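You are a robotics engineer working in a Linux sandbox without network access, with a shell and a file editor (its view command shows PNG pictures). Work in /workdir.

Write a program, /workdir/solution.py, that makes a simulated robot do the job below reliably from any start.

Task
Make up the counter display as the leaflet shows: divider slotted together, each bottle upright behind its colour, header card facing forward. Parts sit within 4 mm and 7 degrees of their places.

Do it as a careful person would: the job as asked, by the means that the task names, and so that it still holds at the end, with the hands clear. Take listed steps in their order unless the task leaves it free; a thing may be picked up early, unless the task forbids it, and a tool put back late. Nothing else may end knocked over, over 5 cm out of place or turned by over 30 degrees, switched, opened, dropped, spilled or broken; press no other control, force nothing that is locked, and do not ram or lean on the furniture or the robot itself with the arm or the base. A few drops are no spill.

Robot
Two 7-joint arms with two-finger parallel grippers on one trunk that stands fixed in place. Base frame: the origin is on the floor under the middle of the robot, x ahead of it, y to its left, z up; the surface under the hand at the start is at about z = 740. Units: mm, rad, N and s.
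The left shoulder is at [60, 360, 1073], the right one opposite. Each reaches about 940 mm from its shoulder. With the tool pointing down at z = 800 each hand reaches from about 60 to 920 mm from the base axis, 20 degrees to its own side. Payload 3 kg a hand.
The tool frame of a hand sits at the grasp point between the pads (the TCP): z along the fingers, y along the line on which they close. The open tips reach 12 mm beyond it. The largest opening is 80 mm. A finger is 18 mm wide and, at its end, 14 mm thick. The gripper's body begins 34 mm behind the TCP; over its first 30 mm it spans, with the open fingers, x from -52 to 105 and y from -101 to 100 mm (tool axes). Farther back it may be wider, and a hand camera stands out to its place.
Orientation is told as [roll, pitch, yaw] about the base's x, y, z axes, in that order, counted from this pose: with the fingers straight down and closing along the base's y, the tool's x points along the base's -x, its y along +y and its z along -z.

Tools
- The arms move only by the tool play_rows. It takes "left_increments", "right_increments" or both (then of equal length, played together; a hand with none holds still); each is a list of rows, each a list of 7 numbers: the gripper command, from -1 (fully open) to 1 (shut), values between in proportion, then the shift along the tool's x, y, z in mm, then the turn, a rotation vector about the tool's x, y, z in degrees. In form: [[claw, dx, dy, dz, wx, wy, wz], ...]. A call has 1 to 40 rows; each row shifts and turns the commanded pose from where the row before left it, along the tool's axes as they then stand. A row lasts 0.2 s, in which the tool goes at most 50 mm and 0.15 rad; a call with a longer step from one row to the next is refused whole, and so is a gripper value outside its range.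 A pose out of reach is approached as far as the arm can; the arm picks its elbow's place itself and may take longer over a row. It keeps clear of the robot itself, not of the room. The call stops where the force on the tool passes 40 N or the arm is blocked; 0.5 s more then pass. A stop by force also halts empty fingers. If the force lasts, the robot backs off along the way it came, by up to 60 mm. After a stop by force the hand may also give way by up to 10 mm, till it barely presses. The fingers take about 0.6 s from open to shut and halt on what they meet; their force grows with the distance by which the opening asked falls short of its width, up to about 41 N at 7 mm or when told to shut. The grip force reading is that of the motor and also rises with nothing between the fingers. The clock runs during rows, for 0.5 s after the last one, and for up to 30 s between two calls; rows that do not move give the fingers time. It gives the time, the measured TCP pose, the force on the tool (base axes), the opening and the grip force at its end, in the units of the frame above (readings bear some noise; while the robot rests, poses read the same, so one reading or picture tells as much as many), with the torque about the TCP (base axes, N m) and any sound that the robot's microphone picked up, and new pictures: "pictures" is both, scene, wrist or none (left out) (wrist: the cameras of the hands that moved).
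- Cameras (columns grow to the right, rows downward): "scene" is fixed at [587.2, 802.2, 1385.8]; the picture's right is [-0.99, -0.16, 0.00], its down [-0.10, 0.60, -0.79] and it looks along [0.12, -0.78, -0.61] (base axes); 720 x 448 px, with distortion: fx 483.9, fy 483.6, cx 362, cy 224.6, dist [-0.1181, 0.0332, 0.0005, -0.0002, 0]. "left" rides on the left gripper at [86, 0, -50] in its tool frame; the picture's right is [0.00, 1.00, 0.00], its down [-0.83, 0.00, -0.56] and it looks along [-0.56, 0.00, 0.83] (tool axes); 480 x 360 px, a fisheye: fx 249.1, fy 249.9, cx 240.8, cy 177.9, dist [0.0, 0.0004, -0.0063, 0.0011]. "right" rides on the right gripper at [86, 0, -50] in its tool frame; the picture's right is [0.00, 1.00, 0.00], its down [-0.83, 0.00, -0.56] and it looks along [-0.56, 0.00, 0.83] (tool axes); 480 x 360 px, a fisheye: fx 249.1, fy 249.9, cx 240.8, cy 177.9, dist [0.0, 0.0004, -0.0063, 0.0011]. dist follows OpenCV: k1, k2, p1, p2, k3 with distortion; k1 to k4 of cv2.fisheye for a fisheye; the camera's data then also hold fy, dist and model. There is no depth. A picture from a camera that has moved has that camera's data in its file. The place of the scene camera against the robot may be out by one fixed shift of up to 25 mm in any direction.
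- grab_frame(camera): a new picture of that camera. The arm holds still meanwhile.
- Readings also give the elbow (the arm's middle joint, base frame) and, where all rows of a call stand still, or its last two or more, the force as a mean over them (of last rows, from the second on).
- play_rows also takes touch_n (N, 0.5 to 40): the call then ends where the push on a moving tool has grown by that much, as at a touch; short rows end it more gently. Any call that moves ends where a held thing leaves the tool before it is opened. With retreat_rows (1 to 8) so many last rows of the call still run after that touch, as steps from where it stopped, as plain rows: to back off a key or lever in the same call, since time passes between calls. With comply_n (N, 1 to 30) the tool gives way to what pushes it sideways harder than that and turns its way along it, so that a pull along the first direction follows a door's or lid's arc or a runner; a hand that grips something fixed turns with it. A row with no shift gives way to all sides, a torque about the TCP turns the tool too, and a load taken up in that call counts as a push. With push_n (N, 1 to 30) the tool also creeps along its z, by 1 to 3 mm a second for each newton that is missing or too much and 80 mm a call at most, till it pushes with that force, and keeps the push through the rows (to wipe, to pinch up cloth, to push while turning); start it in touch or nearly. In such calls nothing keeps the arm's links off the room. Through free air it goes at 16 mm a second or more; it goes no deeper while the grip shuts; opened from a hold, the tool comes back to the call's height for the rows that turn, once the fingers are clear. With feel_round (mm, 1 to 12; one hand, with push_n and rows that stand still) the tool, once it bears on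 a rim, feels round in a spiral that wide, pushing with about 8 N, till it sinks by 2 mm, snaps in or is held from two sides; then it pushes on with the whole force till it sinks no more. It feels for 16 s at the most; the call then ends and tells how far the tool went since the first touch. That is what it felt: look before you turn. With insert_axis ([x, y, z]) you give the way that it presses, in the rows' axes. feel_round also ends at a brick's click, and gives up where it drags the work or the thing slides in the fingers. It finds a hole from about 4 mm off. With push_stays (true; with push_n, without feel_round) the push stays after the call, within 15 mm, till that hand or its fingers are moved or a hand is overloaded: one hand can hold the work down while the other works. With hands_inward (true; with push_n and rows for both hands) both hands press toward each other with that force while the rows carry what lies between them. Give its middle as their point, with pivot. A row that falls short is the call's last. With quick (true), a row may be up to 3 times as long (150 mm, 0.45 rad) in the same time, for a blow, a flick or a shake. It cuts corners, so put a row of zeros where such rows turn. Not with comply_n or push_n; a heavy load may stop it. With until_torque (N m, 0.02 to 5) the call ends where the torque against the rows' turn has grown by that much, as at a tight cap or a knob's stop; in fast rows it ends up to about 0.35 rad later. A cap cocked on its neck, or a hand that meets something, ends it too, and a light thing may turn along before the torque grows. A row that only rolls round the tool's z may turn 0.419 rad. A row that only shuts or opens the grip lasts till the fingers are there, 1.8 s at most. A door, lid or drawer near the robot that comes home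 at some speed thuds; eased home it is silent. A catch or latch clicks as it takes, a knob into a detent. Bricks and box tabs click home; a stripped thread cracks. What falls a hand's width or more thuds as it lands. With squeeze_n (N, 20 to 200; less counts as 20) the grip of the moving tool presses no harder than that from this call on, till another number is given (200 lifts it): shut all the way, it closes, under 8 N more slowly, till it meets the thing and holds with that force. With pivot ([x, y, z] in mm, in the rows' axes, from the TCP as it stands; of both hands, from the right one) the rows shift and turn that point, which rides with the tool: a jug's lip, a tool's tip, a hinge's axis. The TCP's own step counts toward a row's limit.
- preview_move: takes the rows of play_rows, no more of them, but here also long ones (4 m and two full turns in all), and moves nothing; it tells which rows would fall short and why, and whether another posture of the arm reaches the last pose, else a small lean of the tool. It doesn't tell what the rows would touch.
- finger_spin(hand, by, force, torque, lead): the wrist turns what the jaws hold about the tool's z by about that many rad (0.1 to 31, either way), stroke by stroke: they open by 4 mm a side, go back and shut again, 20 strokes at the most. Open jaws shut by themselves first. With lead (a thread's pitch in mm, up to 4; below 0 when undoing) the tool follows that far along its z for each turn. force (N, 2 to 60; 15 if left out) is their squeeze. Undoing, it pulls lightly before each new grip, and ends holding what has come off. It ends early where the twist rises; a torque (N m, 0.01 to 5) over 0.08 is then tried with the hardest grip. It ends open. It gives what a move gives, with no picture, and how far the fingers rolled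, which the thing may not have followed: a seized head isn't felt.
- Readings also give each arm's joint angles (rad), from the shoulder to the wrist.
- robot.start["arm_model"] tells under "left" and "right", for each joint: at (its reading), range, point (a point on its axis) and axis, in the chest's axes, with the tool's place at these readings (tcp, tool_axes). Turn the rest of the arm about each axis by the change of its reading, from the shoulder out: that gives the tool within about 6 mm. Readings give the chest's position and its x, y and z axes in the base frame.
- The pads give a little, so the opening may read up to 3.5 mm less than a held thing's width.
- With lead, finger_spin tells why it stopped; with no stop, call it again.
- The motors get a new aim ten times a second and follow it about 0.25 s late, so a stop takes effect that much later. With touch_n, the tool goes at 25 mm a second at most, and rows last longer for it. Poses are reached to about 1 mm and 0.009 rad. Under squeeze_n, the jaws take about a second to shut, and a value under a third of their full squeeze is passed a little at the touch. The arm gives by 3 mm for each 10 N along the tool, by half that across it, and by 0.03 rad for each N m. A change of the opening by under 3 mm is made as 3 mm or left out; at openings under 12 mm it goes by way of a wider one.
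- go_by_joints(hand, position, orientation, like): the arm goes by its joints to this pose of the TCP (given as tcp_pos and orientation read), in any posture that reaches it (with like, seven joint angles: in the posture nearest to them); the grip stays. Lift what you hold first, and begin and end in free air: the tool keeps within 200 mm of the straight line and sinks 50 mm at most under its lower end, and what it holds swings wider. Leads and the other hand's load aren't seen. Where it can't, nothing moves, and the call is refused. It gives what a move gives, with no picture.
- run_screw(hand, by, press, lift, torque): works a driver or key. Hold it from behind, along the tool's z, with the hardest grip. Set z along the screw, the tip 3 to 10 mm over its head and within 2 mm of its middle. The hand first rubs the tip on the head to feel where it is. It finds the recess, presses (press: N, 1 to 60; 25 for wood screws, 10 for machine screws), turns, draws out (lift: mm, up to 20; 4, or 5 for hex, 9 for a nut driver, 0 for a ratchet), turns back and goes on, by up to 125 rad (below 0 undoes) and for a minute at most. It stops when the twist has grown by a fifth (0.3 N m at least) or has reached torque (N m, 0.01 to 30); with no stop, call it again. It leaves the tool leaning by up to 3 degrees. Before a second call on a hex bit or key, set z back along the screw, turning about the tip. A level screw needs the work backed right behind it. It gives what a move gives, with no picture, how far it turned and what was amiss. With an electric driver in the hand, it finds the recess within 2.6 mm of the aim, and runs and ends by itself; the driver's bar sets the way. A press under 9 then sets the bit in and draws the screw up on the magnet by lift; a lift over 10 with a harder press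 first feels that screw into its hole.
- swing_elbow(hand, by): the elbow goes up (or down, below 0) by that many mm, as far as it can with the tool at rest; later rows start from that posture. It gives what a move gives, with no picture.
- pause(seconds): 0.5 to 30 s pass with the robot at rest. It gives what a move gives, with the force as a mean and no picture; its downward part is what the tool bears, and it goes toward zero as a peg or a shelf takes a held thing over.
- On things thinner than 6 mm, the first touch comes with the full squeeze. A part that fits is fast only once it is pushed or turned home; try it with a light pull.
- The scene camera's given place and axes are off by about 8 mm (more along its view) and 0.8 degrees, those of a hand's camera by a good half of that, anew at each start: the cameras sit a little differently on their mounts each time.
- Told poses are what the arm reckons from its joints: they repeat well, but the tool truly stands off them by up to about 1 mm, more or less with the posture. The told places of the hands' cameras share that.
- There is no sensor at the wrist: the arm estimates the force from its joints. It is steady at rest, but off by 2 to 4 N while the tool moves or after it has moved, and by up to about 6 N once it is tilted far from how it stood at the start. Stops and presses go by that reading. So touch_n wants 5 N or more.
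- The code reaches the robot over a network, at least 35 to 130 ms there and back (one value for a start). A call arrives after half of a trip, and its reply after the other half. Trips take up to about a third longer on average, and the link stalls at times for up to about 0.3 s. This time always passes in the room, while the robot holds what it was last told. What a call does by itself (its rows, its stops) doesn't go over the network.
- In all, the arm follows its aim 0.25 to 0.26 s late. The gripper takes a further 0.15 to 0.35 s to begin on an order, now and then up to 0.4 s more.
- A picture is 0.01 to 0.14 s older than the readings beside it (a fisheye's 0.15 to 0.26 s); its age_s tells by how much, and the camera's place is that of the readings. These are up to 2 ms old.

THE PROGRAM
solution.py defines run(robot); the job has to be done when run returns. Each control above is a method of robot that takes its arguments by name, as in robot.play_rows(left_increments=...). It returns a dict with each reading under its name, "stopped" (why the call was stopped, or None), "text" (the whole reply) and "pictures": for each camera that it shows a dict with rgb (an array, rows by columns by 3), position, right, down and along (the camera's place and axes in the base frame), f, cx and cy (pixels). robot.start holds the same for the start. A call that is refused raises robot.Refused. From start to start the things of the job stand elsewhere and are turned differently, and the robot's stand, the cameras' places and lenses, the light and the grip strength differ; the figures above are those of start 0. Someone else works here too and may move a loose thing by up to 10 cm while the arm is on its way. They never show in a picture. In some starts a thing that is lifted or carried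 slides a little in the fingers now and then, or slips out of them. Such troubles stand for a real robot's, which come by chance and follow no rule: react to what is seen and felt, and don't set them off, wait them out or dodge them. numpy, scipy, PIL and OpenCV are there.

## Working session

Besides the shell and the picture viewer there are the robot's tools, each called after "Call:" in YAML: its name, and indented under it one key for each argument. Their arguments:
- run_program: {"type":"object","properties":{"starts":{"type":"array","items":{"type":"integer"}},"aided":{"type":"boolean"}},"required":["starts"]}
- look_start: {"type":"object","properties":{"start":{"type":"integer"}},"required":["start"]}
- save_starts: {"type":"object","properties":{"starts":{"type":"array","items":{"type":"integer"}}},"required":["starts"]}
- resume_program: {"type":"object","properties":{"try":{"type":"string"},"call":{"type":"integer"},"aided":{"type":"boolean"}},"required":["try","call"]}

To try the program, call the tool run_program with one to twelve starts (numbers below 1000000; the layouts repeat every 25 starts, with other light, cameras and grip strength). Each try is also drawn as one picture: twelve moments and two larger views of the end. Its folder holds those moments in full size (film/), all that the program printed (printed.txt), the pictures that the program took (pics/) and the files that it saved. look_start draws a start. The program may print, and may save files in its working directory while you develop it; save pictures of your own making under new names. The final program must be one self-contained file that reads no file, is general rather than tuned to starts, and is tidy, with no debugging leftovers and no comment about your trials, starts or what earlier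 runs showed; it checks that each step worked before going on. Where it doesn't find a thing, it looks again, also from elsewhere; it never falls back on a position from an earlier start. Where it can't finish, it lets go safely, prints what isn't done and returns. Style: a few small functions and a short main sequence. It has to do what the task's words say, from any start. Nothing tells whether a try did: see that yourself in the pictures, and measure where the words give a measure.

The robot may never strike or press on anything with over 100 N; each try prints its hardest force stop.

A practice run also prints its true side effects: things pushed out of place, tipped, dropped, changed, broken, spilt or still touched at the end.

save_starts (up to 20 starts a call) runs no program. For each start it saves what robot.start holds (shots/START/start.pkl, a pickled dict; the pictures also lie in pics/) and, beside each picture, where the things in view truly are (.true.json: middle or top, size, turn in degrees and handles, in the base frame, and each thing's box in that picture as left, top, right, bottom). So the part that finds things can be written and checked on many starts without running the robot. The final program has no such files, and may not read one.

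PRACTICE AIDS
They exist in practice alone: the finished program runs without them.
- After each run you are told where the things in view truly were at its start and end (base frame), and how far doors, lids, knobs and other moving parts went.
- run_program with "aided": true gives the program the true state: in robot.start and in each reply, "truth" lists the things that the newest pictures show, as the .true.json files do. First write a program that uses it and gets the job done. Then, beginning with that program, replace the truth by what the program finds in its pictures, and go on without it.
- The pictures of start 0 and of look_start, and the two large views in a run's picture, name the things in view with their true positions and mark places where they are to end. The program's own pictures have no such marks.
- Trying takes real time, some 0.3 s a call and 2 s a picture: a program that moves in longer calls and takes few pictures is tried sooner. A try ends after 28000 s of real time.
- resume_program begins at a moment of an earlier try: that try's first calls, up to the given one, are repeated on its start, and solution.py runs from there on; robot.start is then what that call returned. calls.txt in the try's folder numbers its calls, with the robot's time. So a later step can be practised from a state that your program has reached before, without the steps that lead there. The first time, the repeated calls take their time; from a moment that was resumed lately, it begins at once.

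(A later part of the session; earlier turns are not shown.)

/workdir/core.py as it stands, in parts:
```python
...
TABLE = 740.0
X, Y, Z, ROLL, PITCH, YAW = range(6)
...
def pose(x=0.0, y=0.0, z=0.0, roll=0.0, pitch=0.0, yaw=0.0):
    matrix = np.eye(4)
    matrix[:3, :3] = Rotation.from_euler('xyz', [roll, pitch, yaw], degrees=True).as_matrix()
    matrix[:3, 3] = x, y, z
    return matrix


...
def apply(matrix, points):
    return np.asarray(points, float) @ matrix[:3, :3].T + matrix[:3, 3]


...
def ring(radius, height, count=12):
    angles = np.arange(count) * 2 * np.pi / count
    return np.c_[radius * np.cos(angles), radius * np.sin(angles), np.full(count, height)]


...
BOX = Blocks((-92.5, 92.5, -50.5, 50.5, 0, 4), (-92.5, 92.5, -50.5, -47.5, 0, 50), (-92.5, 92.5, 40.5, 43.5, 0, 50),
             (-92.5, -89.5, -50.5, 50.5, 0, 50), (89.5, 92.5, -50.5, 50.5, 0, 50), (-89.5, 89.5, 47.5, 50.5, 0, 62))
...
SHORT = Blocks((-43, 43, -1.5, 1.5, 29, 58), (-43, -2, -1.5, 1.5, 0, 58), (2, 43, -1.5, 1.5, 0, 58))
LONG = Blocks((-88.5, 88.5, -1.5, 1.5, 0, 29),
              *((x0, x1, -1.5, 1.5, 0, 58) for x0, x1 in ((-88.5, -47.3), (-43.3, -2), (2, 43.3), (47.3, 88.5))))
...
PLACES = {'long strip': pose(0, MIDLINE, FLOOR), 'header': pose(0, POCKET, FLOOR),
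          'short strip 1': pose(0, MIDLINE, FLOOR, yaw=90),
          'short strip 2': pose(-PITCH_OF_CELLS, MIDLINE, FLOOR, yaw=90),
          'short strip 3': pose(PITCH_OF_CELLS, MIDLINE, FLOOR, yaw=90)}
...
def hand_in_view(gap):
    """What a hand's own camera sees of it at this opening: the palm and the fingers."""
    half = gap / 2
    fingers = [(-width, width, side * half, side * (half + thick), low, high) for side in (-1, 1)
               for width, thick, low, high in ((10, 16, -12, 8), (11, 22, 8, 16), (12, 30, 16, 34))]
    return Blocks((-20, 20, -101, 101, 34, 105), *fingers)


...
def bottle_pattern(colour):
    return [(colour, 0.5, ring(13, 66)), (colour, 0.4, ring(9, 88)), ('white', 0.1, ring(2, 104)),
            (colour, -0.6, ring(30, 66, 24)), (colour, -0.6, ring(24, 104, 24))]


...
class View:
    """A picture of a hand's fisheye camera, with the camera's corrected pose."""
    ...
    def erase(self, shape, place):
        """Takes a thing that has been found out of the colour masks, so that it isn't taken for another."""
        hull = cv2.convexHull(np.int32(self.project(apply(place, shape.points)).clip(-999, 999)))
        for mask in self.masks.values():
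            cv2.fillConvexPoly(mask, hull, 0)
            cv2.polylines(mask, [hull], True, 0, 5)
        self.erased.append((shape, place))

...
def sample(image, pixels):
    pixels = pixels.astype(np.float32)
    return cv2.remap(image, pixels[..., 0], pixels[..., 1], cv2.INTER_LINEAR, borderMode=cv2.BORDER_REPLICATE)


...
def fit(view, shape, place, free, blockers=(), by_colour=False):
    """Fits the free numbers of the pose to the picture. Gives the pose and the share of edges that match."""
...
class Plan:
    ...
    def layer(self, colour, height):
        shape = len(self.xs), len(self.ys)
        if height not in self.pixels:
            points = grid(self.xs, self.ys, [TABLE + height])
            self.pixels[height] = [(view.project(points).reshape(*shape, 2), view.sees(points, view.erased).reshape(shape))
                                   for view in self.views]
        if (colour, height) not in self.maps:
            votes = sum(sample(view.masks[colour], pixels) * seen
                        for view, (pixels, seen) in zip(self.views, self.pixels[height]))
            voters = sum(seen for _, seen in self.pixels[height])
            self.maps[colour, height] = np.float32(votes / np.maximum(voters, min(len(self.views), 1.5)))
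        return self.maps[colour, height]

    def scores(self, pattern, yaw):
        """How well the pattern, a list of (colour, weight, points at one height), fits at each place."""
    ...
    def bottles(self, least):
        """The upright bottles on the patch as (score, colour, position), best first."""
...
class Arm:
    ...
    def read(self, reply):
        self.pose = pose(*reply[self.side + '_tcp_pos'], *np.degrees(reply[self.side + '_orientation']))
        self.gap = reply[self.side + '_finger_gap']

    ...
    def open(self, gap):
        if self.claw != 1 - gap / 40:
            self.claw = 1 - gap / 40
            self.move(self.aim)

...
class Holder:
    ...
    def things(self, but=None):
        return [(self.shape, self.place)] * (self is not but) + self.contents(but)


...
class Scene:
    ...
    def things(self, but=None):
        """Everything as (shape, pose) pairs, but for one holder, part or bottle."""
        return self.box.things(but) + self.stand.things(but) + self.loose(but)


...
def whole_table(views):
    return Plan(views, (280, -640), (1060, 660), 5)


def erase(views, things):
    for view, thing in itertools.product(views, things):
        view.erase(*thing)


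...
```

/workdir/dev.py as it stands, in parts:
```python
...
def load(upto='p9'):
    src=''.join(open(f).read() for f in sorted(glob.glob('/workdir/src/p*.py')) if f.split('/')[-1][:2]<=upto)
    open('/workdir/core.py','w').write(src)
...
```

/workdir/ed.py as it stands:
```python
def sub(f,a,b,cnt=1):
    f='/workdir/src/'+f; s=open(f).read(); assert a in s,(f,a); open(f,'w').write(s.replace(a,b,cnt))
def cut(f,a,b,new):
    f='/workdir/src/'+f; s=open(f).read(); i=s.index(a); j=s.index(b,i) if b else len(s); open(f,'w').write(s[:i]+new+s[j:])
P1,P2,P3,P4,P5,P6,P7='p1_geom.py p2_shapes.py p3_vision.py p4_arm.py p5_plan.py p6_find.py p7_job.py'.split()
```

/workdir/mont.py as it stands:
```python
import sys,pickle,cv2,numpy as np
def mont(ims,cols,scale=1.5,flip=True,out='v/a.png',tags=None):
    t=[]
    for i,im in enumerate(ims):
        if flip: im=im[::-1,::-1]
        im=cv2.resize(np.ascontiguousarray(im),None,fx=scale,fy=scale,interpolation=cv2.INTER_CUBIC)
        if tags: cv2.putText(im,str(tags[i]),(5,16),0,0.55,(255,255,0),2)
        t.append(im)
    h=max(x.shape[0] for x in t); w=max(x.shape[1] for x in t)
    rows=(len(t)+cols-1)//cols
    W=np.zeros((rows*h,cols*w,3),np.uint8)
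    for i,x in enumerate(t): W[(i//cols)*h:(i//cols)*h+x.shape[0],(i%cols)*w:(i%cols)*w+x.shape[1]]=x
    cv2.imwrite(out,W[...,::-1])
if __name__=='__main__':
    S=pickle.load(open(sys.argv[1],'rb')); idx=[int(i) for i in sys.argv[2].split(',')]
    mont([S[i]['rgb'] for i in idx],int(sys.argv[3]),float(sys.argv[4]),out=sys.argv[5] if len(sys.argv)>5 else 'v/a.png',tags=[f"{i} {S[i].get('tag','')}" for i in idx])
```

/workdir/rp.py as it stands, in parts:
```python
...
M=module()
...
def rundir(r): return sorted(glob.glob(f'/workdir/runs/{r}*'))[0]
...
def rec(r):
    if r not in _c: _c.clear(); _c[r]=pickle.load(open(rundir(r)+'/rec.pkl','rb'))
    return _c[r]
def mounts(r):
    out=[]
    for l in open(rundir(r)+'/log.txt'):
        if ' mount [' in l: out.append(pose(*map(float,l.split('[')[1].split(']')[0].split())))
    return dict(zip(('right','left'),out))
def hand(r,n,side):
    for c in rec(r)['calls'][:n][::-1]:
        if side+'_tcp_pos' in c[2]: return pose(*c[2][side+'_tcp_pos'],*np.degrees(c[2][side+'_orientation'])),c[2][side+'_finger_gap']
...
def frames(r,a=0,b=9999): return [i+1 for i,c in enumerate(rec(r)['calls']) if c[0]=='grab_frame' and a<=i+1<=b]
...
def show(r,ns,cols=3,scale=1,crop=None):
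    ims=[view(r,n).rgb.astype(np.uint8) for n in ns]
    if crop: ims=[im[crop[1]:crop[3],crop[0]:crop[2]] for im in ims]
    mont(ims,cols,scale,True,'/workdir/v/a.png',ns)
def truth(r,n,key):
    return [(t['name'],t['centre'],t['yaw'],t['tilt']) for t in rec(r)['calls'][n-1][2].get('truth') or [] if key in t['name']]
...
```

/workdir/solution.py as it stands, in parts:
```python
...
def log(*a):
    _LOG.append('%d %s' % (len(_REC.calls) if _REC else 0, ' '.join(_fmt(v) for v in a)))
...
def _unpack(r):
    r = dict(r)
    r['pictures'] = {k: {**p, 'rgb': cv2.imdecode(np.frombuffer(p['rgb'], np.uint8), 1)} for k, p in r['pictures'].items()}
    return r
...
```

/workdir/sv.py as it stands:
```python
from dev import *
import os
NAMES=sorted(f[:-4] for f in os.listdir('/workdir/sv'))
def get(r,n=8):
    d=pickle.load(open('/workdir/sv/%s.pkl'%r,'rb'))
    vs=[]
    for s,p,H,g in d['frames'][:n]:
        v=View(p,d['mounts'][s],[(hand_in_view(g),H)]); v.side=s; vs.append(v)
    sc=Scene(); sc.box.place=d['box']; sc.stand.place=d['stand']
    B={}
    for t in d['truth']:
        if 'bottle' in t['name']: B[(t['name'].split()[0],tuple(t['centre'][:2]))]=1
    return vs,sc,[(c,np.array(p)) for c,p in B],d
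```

View /workdir/v/a.png

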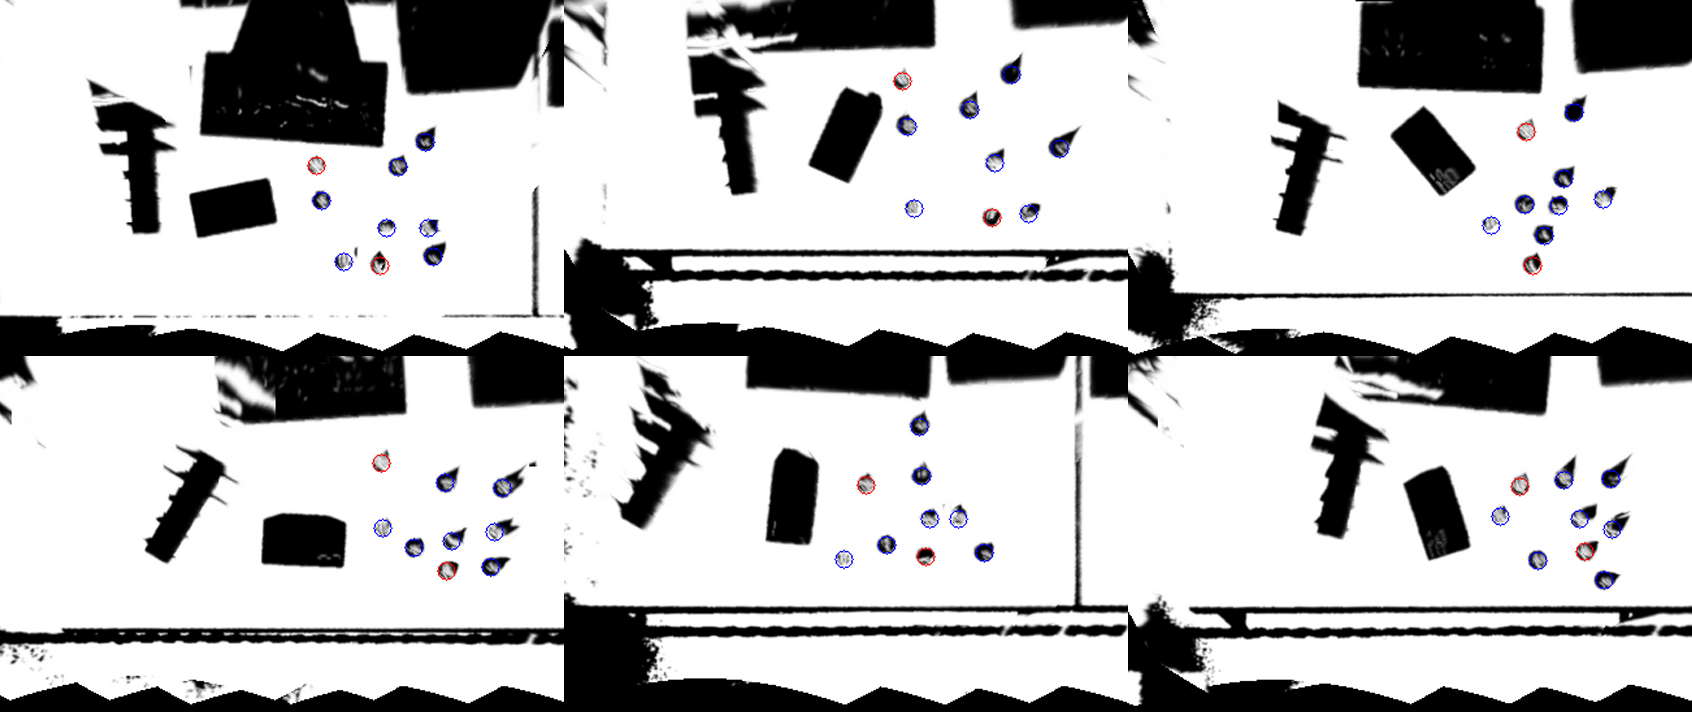

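```bash
cd /workdir && python - <<'E'
from ed import *
sub(P3,"""            votes = sum(sample(view.masks[colour], pixels) * seen
                        for view, (pixels, seen) in zip(self.views, self.pixels[height]))
            voters = sum(seen for _, seen in self.pixels[height])
            self.maps[colour, height] = np.float32(votes / np.maximum(voters, min(len(self.views), 1.5)))
""","""            votes = np.array([sample(view.masks[colour], pixels) * seen
                              for view, (pixels, seen) in zip(self.views, self.pixels[height])])
            voters = np.maximum(sum(seen for _, seen in self.pixels[height]), min(len(self.views), 1.5))
            self.maps[colour, height] = np.float32(votes.max(0) if colour == 'table' else votes.sum(0) / voters)
""")
E
cat > t8.py <<'E'
from sv import *
import sys
def pats():
    P={}
    P['old']=lambda c:[(c,0.5,ring(13,66)),(c,0.4,ring(9,88)),('white',0.1,ring(2,104)),(c,-0.6,ring(30,66,24)),(c,-0.6,ring(24,104,24))]
    pos=lambda c:[(c,0.5,ring(13,66)),(c,0.4,ring(9,88)),('white',0.1,ring(2,104))]
    P['a']=lambda c:pos(c)+[('table',-0.3,ring(11,68)),('table',-0.3,ring(7,88)),('table',0.6,ring(32,0,24)),(c,-0.3,ring(30,66,24))]
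    P['b']=lambda c:pos(c)+[('table',-0.3,ring(11,68)),('table',-0.3,ring(7,88)),('table',0.3,ring(32,0,24)),('table',0.3,ring(30,66,24))]
    P['c']=lambda c:pos(c)+[('table',-0.3,ring(11,68)),('table',-0.3,ring(7,88)),('table',0.4,ring(32,0,24)),('table',0.2,ring(30,66,24)),(c,-0.3,ring(30,66,24))]
    return P
res={}
for r in NAMES:
    if r in('019_start1','018_start9'): continue
    vs,sc,B,d=get(r)
    erase(vs,sc.stand.things()+sc.box.things())
    for nm,vv in (('all',vs),('right',vs[4:])):
        pl=whole_table(vv)
        for k,p in pats().items():
            core.bottle_pattern=p
            F=pl.bottles(0.15 if k=='old' else 0.62)
            ok=[min([np.linalg.norm(q-c) for n,c in B if n==col]+[999]) for s,col,q in F]
            tw=[f[0] for f,o in zip(F,ok) if o<20 and f[1]=='white']; to=[f[0] for f,o in zip(F,ok) if o<20 and f[1]!='white']
            fa=[(round(f[0]*100),f[1][0]) for f,o in zip(F,ok) if o>=20][:1]
            res.setdefault((nm,k),[]).append('%d:%d/%d %s e%d'%(len(tw)+len(to),100*min(tw+[9]),100*min(to),''.join('%d%s'%f for f in fa),max(o for o in ok if o<20)))
for k,v in res.items(): print(k,' | '.join(v))
E
time python t8.py
```

```text
('all', 'old') 9:52/63 43o e7 | 9:49/67 40o e8 | 9:50/63 45w e5 | 9:47/62 38o e6 | 9:42/57 38o e6 | 9:25/60 44o e8 | 9:37/51 39o e9 | 9:31/65 39o e7 | 9:48/62 40o e8 | 9:54/61 43o e4
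('all', 'a') 9:146/137 130w e5 | 9:146/142 134w e6 | 9:145/132 122w e5 | 9:146/137 120w e6 | 9:145/131 120w e6 | 9:139/134 121w e8 | 9:142/126 112w e6 | 9:142/141 135w e5 | 9:144/137 124w e8 | 9:146/132 128w e6
('all', 'b') 9:159/142 134w e3 | 9:159/147 138w e6 | 9:159/139 125w e7 | 9:159/143 128w e6 | 9:159/135 119w e6 | 9:152/136 133w e8 | 9:159/129 121w e6 | 9:159/146 140w e5 | 9:157/139 125w e8 | 9:159/135 132w e6
('all', 'c') 9:146/137 118w e5 | 9:146/140 118w e6 | 9:145/132 114w e7 | 9:146/137 111w e6 | 9:145/129 108w e6 | 9:133/132 112w e8 | 9:142/126 100w e6 | 9:142/141 122w e5 | 9:142/135 112w e8 | 9:146/132 115w e6
('right', 'old') 9:47/68 44o e9 | 9:44/62 47o e8 | 9:52/69 48o e7 | 9:43/67 38p e9 | 9:37/64 49o e6 | 9:16/62 47o e11 | 9:38/64 46o e9 | 9:40/67 48o e5 | 9:45/65 50o e8 | 9:59/54 44o e6
('right', 'a') 9:140/136 135w e9 | 9:142/136 126w e8 | 9:144/137 129w e7 | 9:139/137 128w e10 | 9:140/132 126w e7 | 9:133/129 127w e14 | 9:139/137 123w e7 | 9:142/140 130w e5 | 9:137/139 125w e8 | 9:140/123 138w e11
('right', 'b') 9:152/141 135w e9 | 9:156/139 128w e8 | 9:157/139 130w e7 | 9:150/142 137w e10 | 9:154/135 125w e6 | 9:147/128 129w e14 | 9:156/141 122w e6 | 9:155/144 137w e5 | 9:150/141 124w e8 | 9:150/128 144w e6
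('right', 'c') 9:138/136 122w e9 | 9:142/136 112w e8 | 9:144/136 117w e7 | 9:138/138 118w e10 | 9:139/131 114w e7 | 9:129/127 116w e14 | 9:139/137 112w e5 | 9:140/141 119w e5 | 9:134/137 113w e8 | 9:138/124 125w e6
real	1m14.927s
user	1m14.229s
sys	0m0.521s
```

```bash
cd /workdir && cat > t9.py <<'E'
from sv import *
pos=lambda c:[(c,0.5,ring(13,66)),(c,0.4,ring(9,88)),('white',0.1,ring(2,104))]
for r in NAMES:
    if r in('019_start1','018_start9'): continue
    vs,sc,B,d=get(r)
    erase(vs,sc.stand.things()+sc.box.things())
    for nm,vv in (('right',vs[4:]),):
        pl=whole_table(vv)
        core.bottle_pattern=lambda c:pos(c)+[('table',-0.3,ring(11,68)),('table',-0.3,ring(7,88)),('table',0.4,ring(32,0,24)),('table',0.2,ring(30,66,24)),(c,-0.3,ring(30,66,24))]
        F=pl.bottles(1.05)
        for s,col,q in F:
            o=min([np.linalg.norm(q-c) for n,c in B if n==col]+[999])
            if col=='white' and (o<20 or s>1.12) or col!='white' and o>20:
                i,j=int((q[0]-280)/5),int((q[1]+640)/5)
                print(r[4:],'T' if o<20 else 'F',col[0],q,'%.2f'%s,np.round([pl.scores([(a,1,p)],0)[i,j] for a,w,p in core.bottle_pattern(col)],1),'n',sum(seen[i,j] for _,seen in pl.pixels[66]))
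E
time python t9.py
```

```text
start0 T w [ 585. -140.] 1.47 [1.  1.  1.  0.  0.  1.  1.  0.4] n 3
start0 T w [ 895. -100.] 1.39 [1.  1.  1.  0.  0.  0.9 0.8 0.5] n 3
start0 F w [960. 240.] 1.22 [1.  0.8 1.  0.  0.  1.  0.3 0.6] n 3
start0 F w [945. 360.] 1.18 [0.9 0.8 0.7 0.  0.  1.  0.6 0.6] n 3
start0 F w [955. -90.] 1.17 [1.  0.9 0.9 0.  0.  0.9 0.6 0.7] n 3
start0 F w [1005. -570.] 1.15 [0.9 1.  0.5 0.  0.  1.  0.4 0.7] n 3
start0 F w [1010.  380.] 1.13 [1.  1.  1.  0.  0.  0.8 0.4 0.8] n 2
start0 F w [970. 410.] 1.13 [0.9 0.9 1.  0.2 0.  1.  0.4 0.6] n 2
start0 F w [955.  85.] 1.12 [1.  0.9 1.  0.  0.  0.8 0.3 0.7] n 4
start1 T w [ 655. -200.] 1.51 [1.  1.  1.  0.  0.  1.  1.  0.3] n 4
start1 T w [ 845. -210.] 1.43 [1.  1.  1.  0.  0.  0.9 0.9 0.4] n 4
start1 F w [920. -25.] 1.12 [0.9 0.7 1.  0.  0.  1.  0.4 0.7] n 3
start13 T w [ 650. -395.] 1.48 [1.  1.  1.  0.  0.  1.  1.  0.4] n 4
start13 T w [ 805. -245.] 1.44 [1.  1.  1.  0.  0.  1.  0.9 0.4] n 4
start13 F w [940. -90.] 1.17 [0.9 0.8 1.  0.  0.  1.  0.4 0.6] n 3
start13 F w [945. -10.] 1.17 [0.9 0.9 0.7 0.  0.  1.  0.4 0.6] n 3
start6 T w [ 660. -220.] 1.51 [1.  1.  1.  0.  0.  1.  1.  0.3] n 4
start6 T w [895. -85.] 1.38 [1.  1.  0.9 0.  0.  0.9 0.8 0.4] n 3
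start6 F w [995. 310.] 1.18 [1.  1.  1.  0.  0.  0.9 0.4 0.8] n 3
start6 F w [ 860. -100.] 1.13 [0.8 0.8 1.  0.3 0.  0.9 0.8 0.5] n 3
start16 T w [ 605. -370.] 1.47 [1.  1.  1.  0.  0.  1.  1.  0.4] n 4
start16 T w [ 860. -220.] 1.39 [1.  1.  1.  0.  0.  1.  0.9 0.5] n 4
start16 F w [905.  15.] 1.14 [0.9 0.8 0.6 0.  0.  1.  0.4 0.6] n 3
start18 T w [ 600. -325.] 1.47 [1.  1.  1.  0.  0.  1.  1.  0.4] n 4
start18 T w [ 900. -125.] 1.29 [1.  1.  1.  0.  0.  0.9 0.8 0.7] n 3
start18 F w [935. 160.] 1.16 [0.9 0.9 1.  0.3 0.  1.  0.5 0.6] n 3
start18 F w [940.  85.] 1.12 [0.9 0.9 0.6 0.  0.  1.  0.3 0.7] n 3
start24 T w [ 490. -275.] 1.49 [1.  1.  1.  0.  0.  1.  1.  0.3] n 2
start24 T w [ 795. -255.] 1.39 [1.  1.  1.  0.  0.  0.9 1.  0.6] n 4
start3 T w [ 490. -220.] 1.52 [1.  1.  1.  0.  0.  1.  1.  0.3] n 2
start3 T w [720. -70.] 1.41 [1.  1.  1.  0.  0.  1.  0.9 0.5] n 4
start3 F w [ 880. -570.] 1.19 [1.  1.  1.  0.  0.  0.9 0.4 0.8] n 3
start5 T w [ 585. -335.] 1.44 [1.  1.  1.  0.  0.  1.  0.9 0.5] n 3
start5 T w [ 835. -295.] 1.35 [1.  1.  1.  0.  0.  0.9 0.8 0.5] n 4
start5 F w [905.  30.] 1.13 [0.9 0.7 1.  0.  0.  1.  0.4 0.6] n 3
start9 T w [ 640. -170.] 1.51 [1.  1.  1.  0.  0.  1.  1.  0.3] n 4
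start9 T w [805. -35.] 1.39 [1.  1.  1.  0.  0.  0.9 0.8 0.4] n 3
start9 F w [975. 175.] 1.25 [1.  1.  1.  0.  0.  1.  0.5 0.8] n 3
start9 F w [ 955. -595.] 1.24 [1.  1.  1.  0.  0.  1.  0.4 0.7] n 3
start9 F w [ 955. -530.] 1.22 [0.9 1.  0.7 0.  0.  0.9 0.6 0.6] n 3
start9 F w [970. 115.] 1.18 [0.9 0.9 1.  0.  0.  1.  0.4 0.7] n 3
start9 F w [965.  10.] 1.16 [0.9 0.8 0.9 0.  0.  1.  0.4 0.6] n 3
start9 F w [1000.  325.] 1.13 [0.9 0.9 1.  0.1 0.1 1.  0.6 0.8] n 3
real	0m27.304s
user	0m26.950s
sys	0m0.401s
```

```bash
cd /workdir && python - <<'E'
from ed import *
sub(P3,"""            votes = np.array([sample(view.masks[colour], pixels) * seen""","""            votes = np.array([sample(view.masks['table' if colour == 'clear' else colour], pixels) * seen""")
sub(P3,"votes.max(0) if colour == 'table' else","votes.max(0) if colour == 'clear' else")
E
python - <<'E'
import re
s=open('/workdir/t8.py').read()
a=s.index("    P['old']"); b=s.index("    return P")
s=s[:a]+"""    pos=lambda c:[(c,0.5,ring(13,66)),(c,0.4,ring(9,88)),('white',0.1,ring(2,104))]
    P['d']=lambda c:pos(c)+[('table',-0.5,ring(10,6)),('clear',-0.3,ring(7,76)),('clear',0.2,ring(32,0,24)),('clear',0.4,ring(30,66,24)),(c,-0.3,ring(30,66,24))]
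    P['e']=lambda c:pos(c)+[('table',-0.5,ring(10,6)),('clear',-0.3,ring(7,76)),('clear',0.6,ring(30,66,24)),(c,-0.2,ring(24,104,24))]
    P['f']=lambda c:pos(c)+[('table',-0.4,ring(10,6)),('table',-0.4,ring(10,76)),('clear',0.6,ring(28,50,24))]
"""+s[b:]
open('/workdir/t8.py','w').write(s)
E
time python t8.py
```

```text
('all', 'd') 9:129/128 100w e7 | 9:137/133 96w e6 | 9:136/125 112w e6 | 9:129/129 111w e7 | 9:127/120 97w e9 | 9:123/125 100w e9 | 9:127/122 98w e5 | 9:130/134 101w e7 | 9:125/122 109w e8 | 9:137/126 100w e6
('all', 'e') 9:135/129 100w e7 | 9:142/136 106w e6 | 9:142/128 113w e6 | 9:133/131 113w e7 | 9:132/121 104w e6 | 9:127/124 104w e9 | 9:136/121 106w e6 | 9:136/134 107w e5 | 9:134/122 116w e8 | 9:145/126 104w e6
('all', 'f') 9:141/129 116w e6 | 9:149/135 115w e8 | 9:147/124 121w e5 | 9:143/132 126w e5 | 9:142/119 109w e6 | 9:147/129 121w e8 | 9:143/122 118w e6 | 9:149/136 115w e5 | 9:139/121 121w e8 | 9:150/131 122w e6
('right', 'd') 9:129/133 95w e9 | 9:138/127 96w e8 | 9:140/128 100w e7 | 9:133/130 102w e10 | 9:131/120 99w e7 | 9:121/123 95w e9 | 9:134/135 102w e5 | 9:136/138 100w e5 | 9:127/131 100w e8 | 9:134/115 91w e11
('right', 'e') 9:130/132 101w e9 | 9:142/126 95w e6 | 9:144/127 101w e7 | 9:134/129 97w e10 | 9:133/121 96w e7 | 9:125/119 92w e9 | 9:141/135 107w e6 | 9:143/134 105w e5 | 9:135/131 106w e8 | 9:140/115 91w e11
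('right', 'f') 9:136/132 119w e9 | 9:145/129 111w e4 | 9:148/127 108w e6 | 9:137/127 130w e10 | 9:143/121 106w e7 | 9:142/124 107w e9 | 9:144/132 116w e8 | 9:146/133 116w e5 | 9:140/129 127w e9 | 9:136/116 120w e11
real	1m38.379s
user	1m37.454s
sys	0m0.777s
```

```bash
cd /workdir && grep -n -i -B6 -A3 'slipped' runs/020_start24/log.txt | cut -c1-230 | head -30; grep -n -i -B4 -A2 -e 'left the' -e 'leaves' -e 'no longer' runs/018_start9/log.txt | cut -c1-230 | head -20; grep -h -e 'SOUND' runs/0{17,18,19,20}*/log.txt | cut -c1-150 | sed 's/^[0-9]* //' | sort | uniq -c
```

```text
428-430 find_bottle blue [642.3 -433.0] ((0.79 blue [634.3 -431.0]) (0.33 white [676.3 -433.0]) (0.32 white [596.3 -433.0]))
429-430    at [642.1 -433.0] 0.63
430-431   r [642.1 -433.0 878.5 0.0 0.0 -7.1] e [0.6 -0.5 0.1 -0.1 -0.1 0.2] g 47.90 F (1.40 -0.80 -2.40) 
431-432   r [642.1 -433.0 833.5 0.0 0.0 -7.1] e [-0.0 0.2 -0.4 0.2 0.3 0.2] g 47.90 F (-0.80 -0.20 -3.80) 
432-433   r [642.1 -432.9 833.4 0.1 0.1 -7.1] e [0.1 0.3 -0.2 0.2 0.2 0.1] g 27.00 F (-0.60 -0.10 -3.80) 
433-434   r [603.2 -32.9 967.2 0.0 0.3 -5.5] e [19.9 -96.8 -3.2 0.0 -0.0 -0.7] g 0.00 F (0.80 0.10 -2.40) stopped in row 19 (right hand): the held thing left the tool; the commanded pose is now the measured one
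434:434 SETBACK something slipped out of the right hand
435-435   r [613.7 -131.2 963.9 -0.0 0.3 -6.2] e [0.3 -0.3 0.1 0.1 -0.0 -0.0] g 79.90 F (0.00 0.90 -3.30) 
436-436   r [480.0 -330.0 1080.0 0.0 0.0 -30.0] e [0.5 -0.5 0.4 0.3 -0.1 0.2] g 79.90 F (0.70 -1.00 -2.30) 
437-439   r [720.0 -330.0 1080.0 0.0 0.0 -30.0] e [-0.2 0.1 1.2 0.0 0.0 0.2] g 79.90 F (1.00 0.00 -1.50) 
186-201   l [537.7 577.4 795.0 -1.0 0.0 -120.5] e [0.2 -0.1 -0.2 0.0 0.1 0.2] g 22.50 F (0.90 0.20 1.70) 
187-202   l [537.6 577.4 794.9 -1.0 0.0 -120.5] e [0.1 -0.2 -0.1 0.0 0.1 0.1] g 3.00 F (0.70 -0.10 1.60) 
188-203   l [537.6 577.4 824.9 -1.0 0.1 -120.5] e [0.4 -1.0 0.1 -0.1 0.1 0.1] g 3.00 F (1.30 -0.70 -2.00) 
189-204   l [537.3 577.5 990.0 -1.0 0.1 -120.4] e [-0.8 0.7 0.6 -0.0 -0.1 0.1] g 3.00 F (0.70 0.20 -1.10) 
190:205   l [655.1 59.5 990.0 0.0 0.1 -6.1] e [-40.7 116.1 0.8 -0.5 0.3 -26.4] g 0.00 F (0.10 1.20 -0.30) stopped in row 14 (left hand): the held thing left the tool; the commanded pose is now the measured one
191-205 SETBACK something slipped out of the left hand
192-205 Traceback (most recent call last):
```

```bash
cd /workdir && python - <<'E'
from rp import *
show('020_start24',[439,442,445,448][:4],4,1)
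for n in (430,439,442,445,448):
    print(n,[t for t in truth('020_start24',n,'bottle') if t[3]>5 or 'blue' in t[0]])
c=rec('020_start24')['calls'][433]; print(c[2]['text'][:900])
E
./lg 020_start24 434 470 | head -40
```

```text
434   r [603.2 -32.9 967.2 0.0 0.3 -5.5] e [19.9 -96.8 -3.2 0.0 -0.0 -0.7] g 0.00 F (0.80 0.10 -2.40) stopped in row 19 (right hand): the held thing left the tool; the co
434 SETBACK something slipped out of the right hand
447   bottle purple [625.0 -330.0] 0.76
447 SETBACK no blue bottle is in sight
459   bottle purple [625.0 -330.0] 0.78
459 SETBACK no blue bottle is in sightTraceback (most recent call last):
  File "<stdin>", line 2, in <module>
  File "/workdir/rp.py", line 41, in show
    ims=[view(r,n).rgb.astype(np.uint8) for n in ns]
         ~~~~^^^^^
  File "/workdir/rp.py", line 24, in view
    c=rec(r)['calls'][n-1]; assert c[0]=='grab_frame',c[0]
                                   ^^^^^^^^^^^^^^^^^^
AssertionError: play_rows
```

View /workdir/v/a.png

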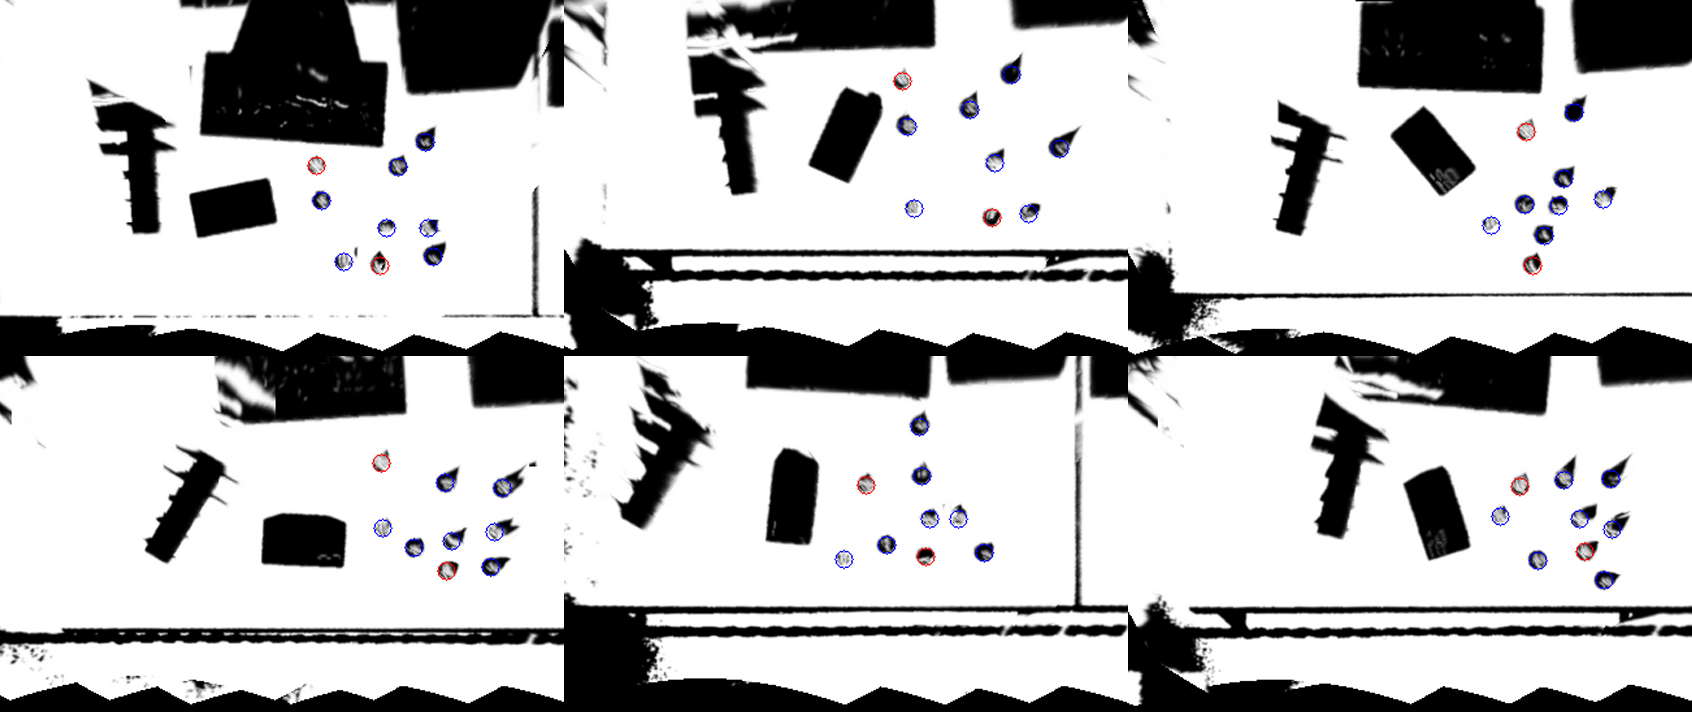

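```bash
cd /workdir && python - <<'E'
from rp import *
f=frames('020_start24',430,448)
show('020_start24',f[1:5],4,0.8)
for n in f[:5]:
    print(n,[t for t in truth('020_start24',n,'bottle') if t[3]>5 or 'blue' in t[0]])
c=rec('020_start24')['calls'][433]; print(np.round(np.cumsum(np.array(c[1]['right_increments'])[:,1:4],0)[::2]).tolist(), hand('020_start24',433,'right')[0][:3,3], hand('020_start24',434,'right')[0][:3,3])
print(c[2]['text'][:700])
E
```

```text
430 [('blue display bottle', [632.0, -70.0, 801.0], -154.0, 0), ('blue display bottle', [642.0, -434.0, 797.0], -85.0, 0)]
438 [('blue display bottle', [632.0, -70.0, 801.0], -154.0, 0), ('blue display bottle', [635.0, -222.0, 760.0], -167.0, 89)]
441 [('blue display bottle', [632.0, -70.0, 801.0], -154.0, 0), ('blue display bottle', [635.0, -222.0, 760.0], -167.0, 89)]
444 [('blue display bottle', [632.0, -70.0, 801.0], -154.0, 0), ('blue display bottle', [635.0, -222.0, 760.0], -167.0, 89)]
447 [('blue display bottle', [632.0, -70.0, 801.0], -154.0, 0), ('blue display bottle', [635.0, -222.0, 760.0], -167.0, 89)]
[[0.0, 0.0, -22.0], [0.0, 0.0, -67.0], [5.0, 23.0, -90.0], [5.0, 23.0, -130.0], [16.0, 69.0, -130.0], [26.0, 116.0, -130.0], [36.0, 162.0, -130.0], [46.0, 208.0, -130.0], [55.0, 254.0, -130.0], [65.0, 301.0, -129.0], [74.0, 347.0, -129.0], [79.0, 370.0, -133.0], [83.0, 393.0, -133.0]] [ 642.2 -432.6  833.2] [ 613.7 -131.2  963.9]
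clock: 605.2
left_tcp_pos: [402.5, 500.5, 1060.8]
left_orientation: [-0.004, 0.002, -0.002]
left_ft_force: [-0.1, -0.3, -0.4]
left_torque: [-0.17, 0.15, -0.09]
left_finger_gap: 79.9
left_grasp_force: 0.2
left_joint angles: [-0.113, -0.557, -0.26, 2.625, -0.154, 1.066, -0.262]
left_elbow: [-40.9, 370.1, 1382.9]
right_tcp_pos: [613.7, -131.2, 963.9]
right_orientation: [0.0, 0.005, -0.108]
right_ft_force: [0.8, 0.1, -2.4]
right_torque: [0.12, 0.13, 0.09]
right_finger_gap: 0.0
right_grasp_force: 17.8
right_joint angles: [-0.042, 0.302, 0.457, 1.993, -0.166, 0.887, 0.609]
right_elbow: [225.9, -331.0, 1353.1]
right joints allow a turn about the tool's z of: [1.571, -4.712]
chest position: [-0.2, -
```

View /workdir/v/a.png

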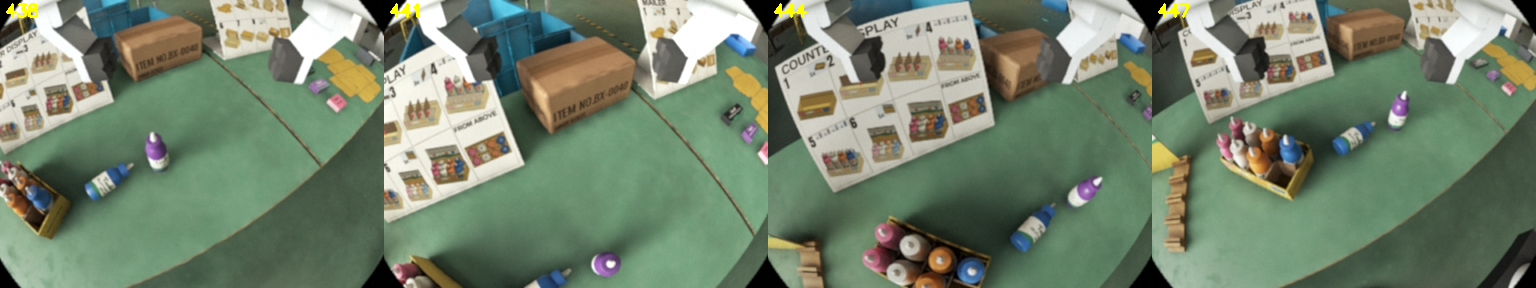

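```bash
cd /workdir && ./lg 020_start18 0 400 | grep -e card_in_hand -e seated -e find_card -e 'from side' | head -24; python - <<'E'
from rp import *
r='020_start18'
L=[l for l in open(rundir(r)+'/log.txt')]
ns=[int(l.split()[0]) for l in L if 'card_in_hand' in l][1:2]
f=frames(r,ns[0],ns[0]+12)[:3]; print(f)
show(r,f,3,1.3)
E
```

```text
128 find_card header [0.4 109.6 8.0 1.9 0.0 -0.0] 0.97
145 find_card long strip [0.4 55.2 8.0 -0.1 0.0 -0.0] 0.89
158 card_in_hand [-56.6 1.4 -46.5 -0.0 0.0 0.4] 0.91 [-1.0 0.0 1.8 -0.0 -0.4 -0.1] 0.94
162 seated [3.8 0.3 1.1 0.1 0.3 -0.0]
180 find_card long strip [0.2 -3.4 4.0 0.0 0.0 179.9] 0.75
185 find_card short strip 1 [-1.8 -109.9 8.0 -0.9 0.0 0.0] 0.87
198 card_in_hand [-20.6 0.7 -47.1 0.0 0.0 0.2] 0.69 [-1.7 0.0 2.0 0.0 0.1 0.0] 0.74
201 seated [-0.2 9.2 56.8 0.1 4.2 -0.4]
209 from side [-1.1 -0.2 0.0 0.0 0.0 1.8] 0.95 [-20.6 0.7 -47.1 0.0 0.0 0.2] [-21.8 0.7 -44.9 -0.0 -0.1 0.2] 0.66
212 card_in_hand [-20.6 1.2 -47.1 0.0 0.0 0.1] 0.70 [-2.4 0.1 1.9 0.0 0.8 0.1] 0.83
216 seated [1.9 0.0 1.5 0.0 0.2 -0.1]
225 find_card short strip 1 [2.6 -3.7 4.0 0.0 0.0 90.8] 0.67
230 find_card short strip 2 [0.4 -55.3 8.0 -0.6 0.0 -0.0] 0.96
243 card_in_hand [-21.5 0.6 -47.5 0.0 0.1 0.5] 0.81 [-1.6 0.0 1.9 0.0 0.1 -0.0] 0.82
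247 seated [2.3 -0.5 1.8 0.0 0.0 0.1]
256 find_card short strip 2 [-43.4 -2.5 4.0 0.0 0.0 90.6] 0.71
261 find_card short strip 3 [-0.2 -0.9 8.0 -0.8 0.0 -0.0] 0.90
274 card_in_hand [-20.8 0.7 -46.9 0.0 0.2 0.3] 0.81 [-1.4 0.0 1.5 0.0 0.0 -0.0] 0.87
278 seated [2.2 -0.7 1.9 -0.2 -0.0 0.1]
287 find_card short strip 3 [46.1 -3.1 4.0 0.0 0.0 89.9] 0.74
308 seated [-0.3 0.3 2.8 -0.1 0.1 -0.2]
368 seated [0.0 0.4 2.4 0.1 -0.1 0.0]
390 seated [0.5 -0.1 2.9 0.1 -0.1 0.1]
[198, 200, 202]
```

View /workdir/v/a.png

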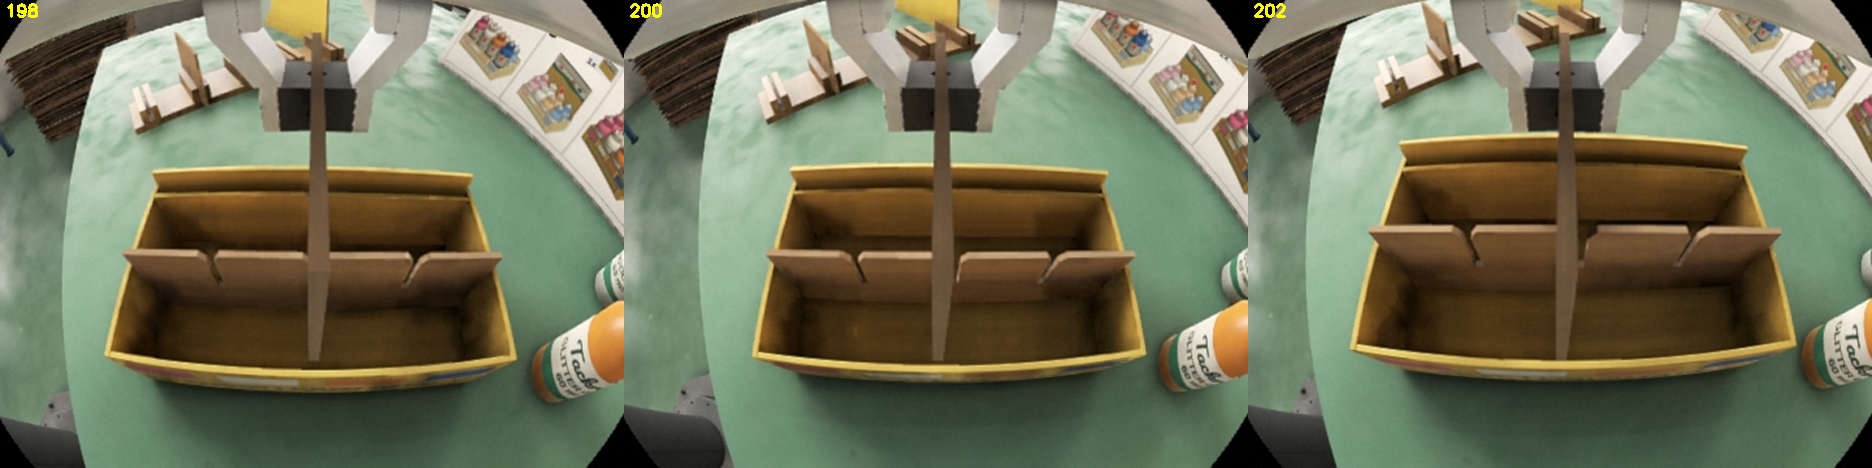

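```bash
cd /workdir && cat > mk2.py <<'E'
"""caches the pictures before each card goes in"""
from rp import *
out=[]
for r in ['017_start0','018_start1','018_start6','019_start1','019_start6','019_start13','020_start18','020_start24','020_start3','020_start9']:
    L=[l for l in open(rundir(r)+'/log.txt')]
    for k,l in enumerate(L):
        if ' card_in_hand ' in l:
            n=int(l.split()[0]); ih=list(map(float,l.split('[')[1].split(']')[0].split()))
            cb=[x for x in L[:k] if 'confirm box' in x][-1]; bx=list(map(float,cb.split('[')[1].split(']')[0].split()))
            st=[x for x in L[k:] if ' seated ' in x]
            if not st: continue
            st=list(map(float,st[0].split('[')[1].split(']')[0].split()))
            fs=frames(r,n,n+8)[:2]
            for j,f in enumerate(fs):
                c=rec(r)['calls'][f-1]; H,g=hand(r,f,'left')
                out.append(dict(r=r,n=f,j=j,pic=M._unpack(c[2])['pictures']['left'],H=H,g=g,mount=mounts(r)['left'],ih=pose(*ih),box=pose(bx[0],bx[1],TABLE,yaw=bx[2]),truth=c[2].get('truth'),seated=st))
pickle.dump(out,open('cards.pkl','wb')); print(len(out))
E
python mk2.py
cat > t10.py <<'E'
from dev import *
D=pickle.load(open('cards.pkl','rb'))
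R=[]
for d in D:
    if d['j']!=1 or abs(d['ih'][0,3]+21)>6: continue
    v=View(d['pic'],d['mount'],[(hand_in_view(d['g']),d['H'])]); card=d['H']@d['ih']
    T=d['truth']; tl=[t for t in T if 'long' in t['name']]; ts=min((t for t in T if 'short' in t['name']),key=lambda t:np.linalg.norm(t['centre']-card[:3,3]-(0,0,29)))
    tb=[t for t in T if 'counter' in t['name']][0]
    if not tl or tl[0]['tilt']>3: continue
    ax=card[:3,0]
    true=(np.array(ts['centre'])-tl[0]['centre'])@(ax*(1,1,0))
    bl=[(SHORT,card)]
    def off(c,l): return (c[:3,3]-apply(l,[0,0,58]))@(ax*(1,1,0))
    long=d['box']@PLACES['long strip']
    b4,q=fit(v,BOX,d['box'],(X,Y,Z,YAW),bl+[(LONG,long)])
    l4,ql=fit(v,LONG,b4@PLACES['long strip'],(X,Y,YAW),bl+[(BOX,b4)])
    c5,qc=fit(v,SHORT,card,(X,Y,Z,PITCH,YAW))
    c3,qc=fit(v,SHORT,pose(z=b4[2,3]-TABLE)@card,(X,Y,YAW))
    c4,qc=fit(v,SHORT,card,(X,Y,Z,YAW))
    row=[true,off(card,long),off(c5,l4),off(c3,l4),off(c4,l4),off(card,l4),b4[2,3]-TABLE,(c5-card)[2,3]]
    R.append(row); print(d['r'][:3],d['r'][9:],np.round(row,1),'blocked' if d['seated'][2]>4 else '')
R=np.array(R); E=R[:,1:6]-R[:,:1]; print(E.mean(0),E.std(0))
E
python t10.py
```

```text
100
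017 0 [ 2.5  0.  -1.  -0.1 -0.7 -0.3 -0.   1. ] 
017 0 [ 3.6 -0.2 -1.  -0.7 -0.9 -0.5 -0.4  1.7] 
017 0 [ 2.   0.3 -0.9  0.3 -0.3  1.1  0.2  2.1] 
018 6 [-1.9 -0.  -5.3 -1.6 -3.4 -0.5 -0.4  3.8] blocked
018 6 [-2.3  0.4 -3.2 -1.1 -2.2 -0.7 -0.3  2.5] blocked
018 6 [-1.9 -0.  -4.2 -1.  -2.5 -0.8 -0.2  3.3] blocked
018 6 [-1.9  0.4 -3.2 -0.7 -2.3 -0.4 -0.1  2.9] blocked
018 6 [-1.9 -0.1 -3.9 -1.4 -3.  -1.2 -0.1  2.7] blocked
018 6 [-1.6  0.1 -2.2 -0.2 -1.4  0.1 -0.6  2.6] blocked
019 1 [ 2.1  0.1 -2.4 -2.4 -2.2 -0.9 -2.6  2.7] 
019 1 [ 1.7  0.1 -4.2 -1.  -2.7 -0.3 -1.4  5.1] 
019 1 [ 2.2  0.6 -5.4 -1.3 -2.2 -0.6 -2.2  4.5] 
019 6 [ 0.6  0.  -2.6 -2.  -2.2 -1.1 -0.4  0.9] 
019 6 [ 1.1  1.2 -2.3  0.2 -1.5  1.2 -0.2  3.3] 
019 6 [ 0.7  0.7 -1.4  1.2 -0.5  1.2 -0.3  3.1] 
019 13 [ 3.1  0.5 -0.1  0.4 -0.4 -0.3 -0.5  2.5] 
019 13 [ 2.8  1.  -0.3  0.8 -0.7  1.2 -0.3  4.3] 
019 13 [ 1.3  0.1 -1.4 -0.4 -1.7 -0.2 -0.7  4.3] 
020 18 [-1.8 -0.  -3.1 -1.5 -2.7 -1.7 -1.   0.8] blocked
020 24 [ 2.8  0.9 -0.9  0.3 -2.3  0.9 -0.9  5.9] 
020 24 [ 2.3  0.2 -3.   0.  -3.   0.2 -0.7  5.2] 
020 24 [ 2.4 -0.3 -1.1  0.1 -2.6  0.2 -0.7  6.5] 
020 3 [ 2.1  0.5 -4.4 -1.8 -2.5 -1.4 -0.8  3.2] 
020 3 [ 1.7  0.4 -4.3 -1.3 -2.3 -0.7 -0.6  3.9] 
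020 3 [ 2.7  1.1 -5.2 -1.  -2.4 -0.4 -0.6  4.5] 
020 9 [ 1.2 -0.3 -3.6 -1.3 -2.5 -0.7 -0.4  1.9] 
020 9 [ 1.3  0.5 -4.5  0.2 -2.2  0.1 -0.9  3. ] 
020 9 [ 2.1 -0.1 -2.4 -0.5 -1.9  0.1 -1.   3. ] 
[-0.73 -3.8  -1.66 -2.99 -1.26] [1.78 1.9  1.75 1.67 1.72]
```

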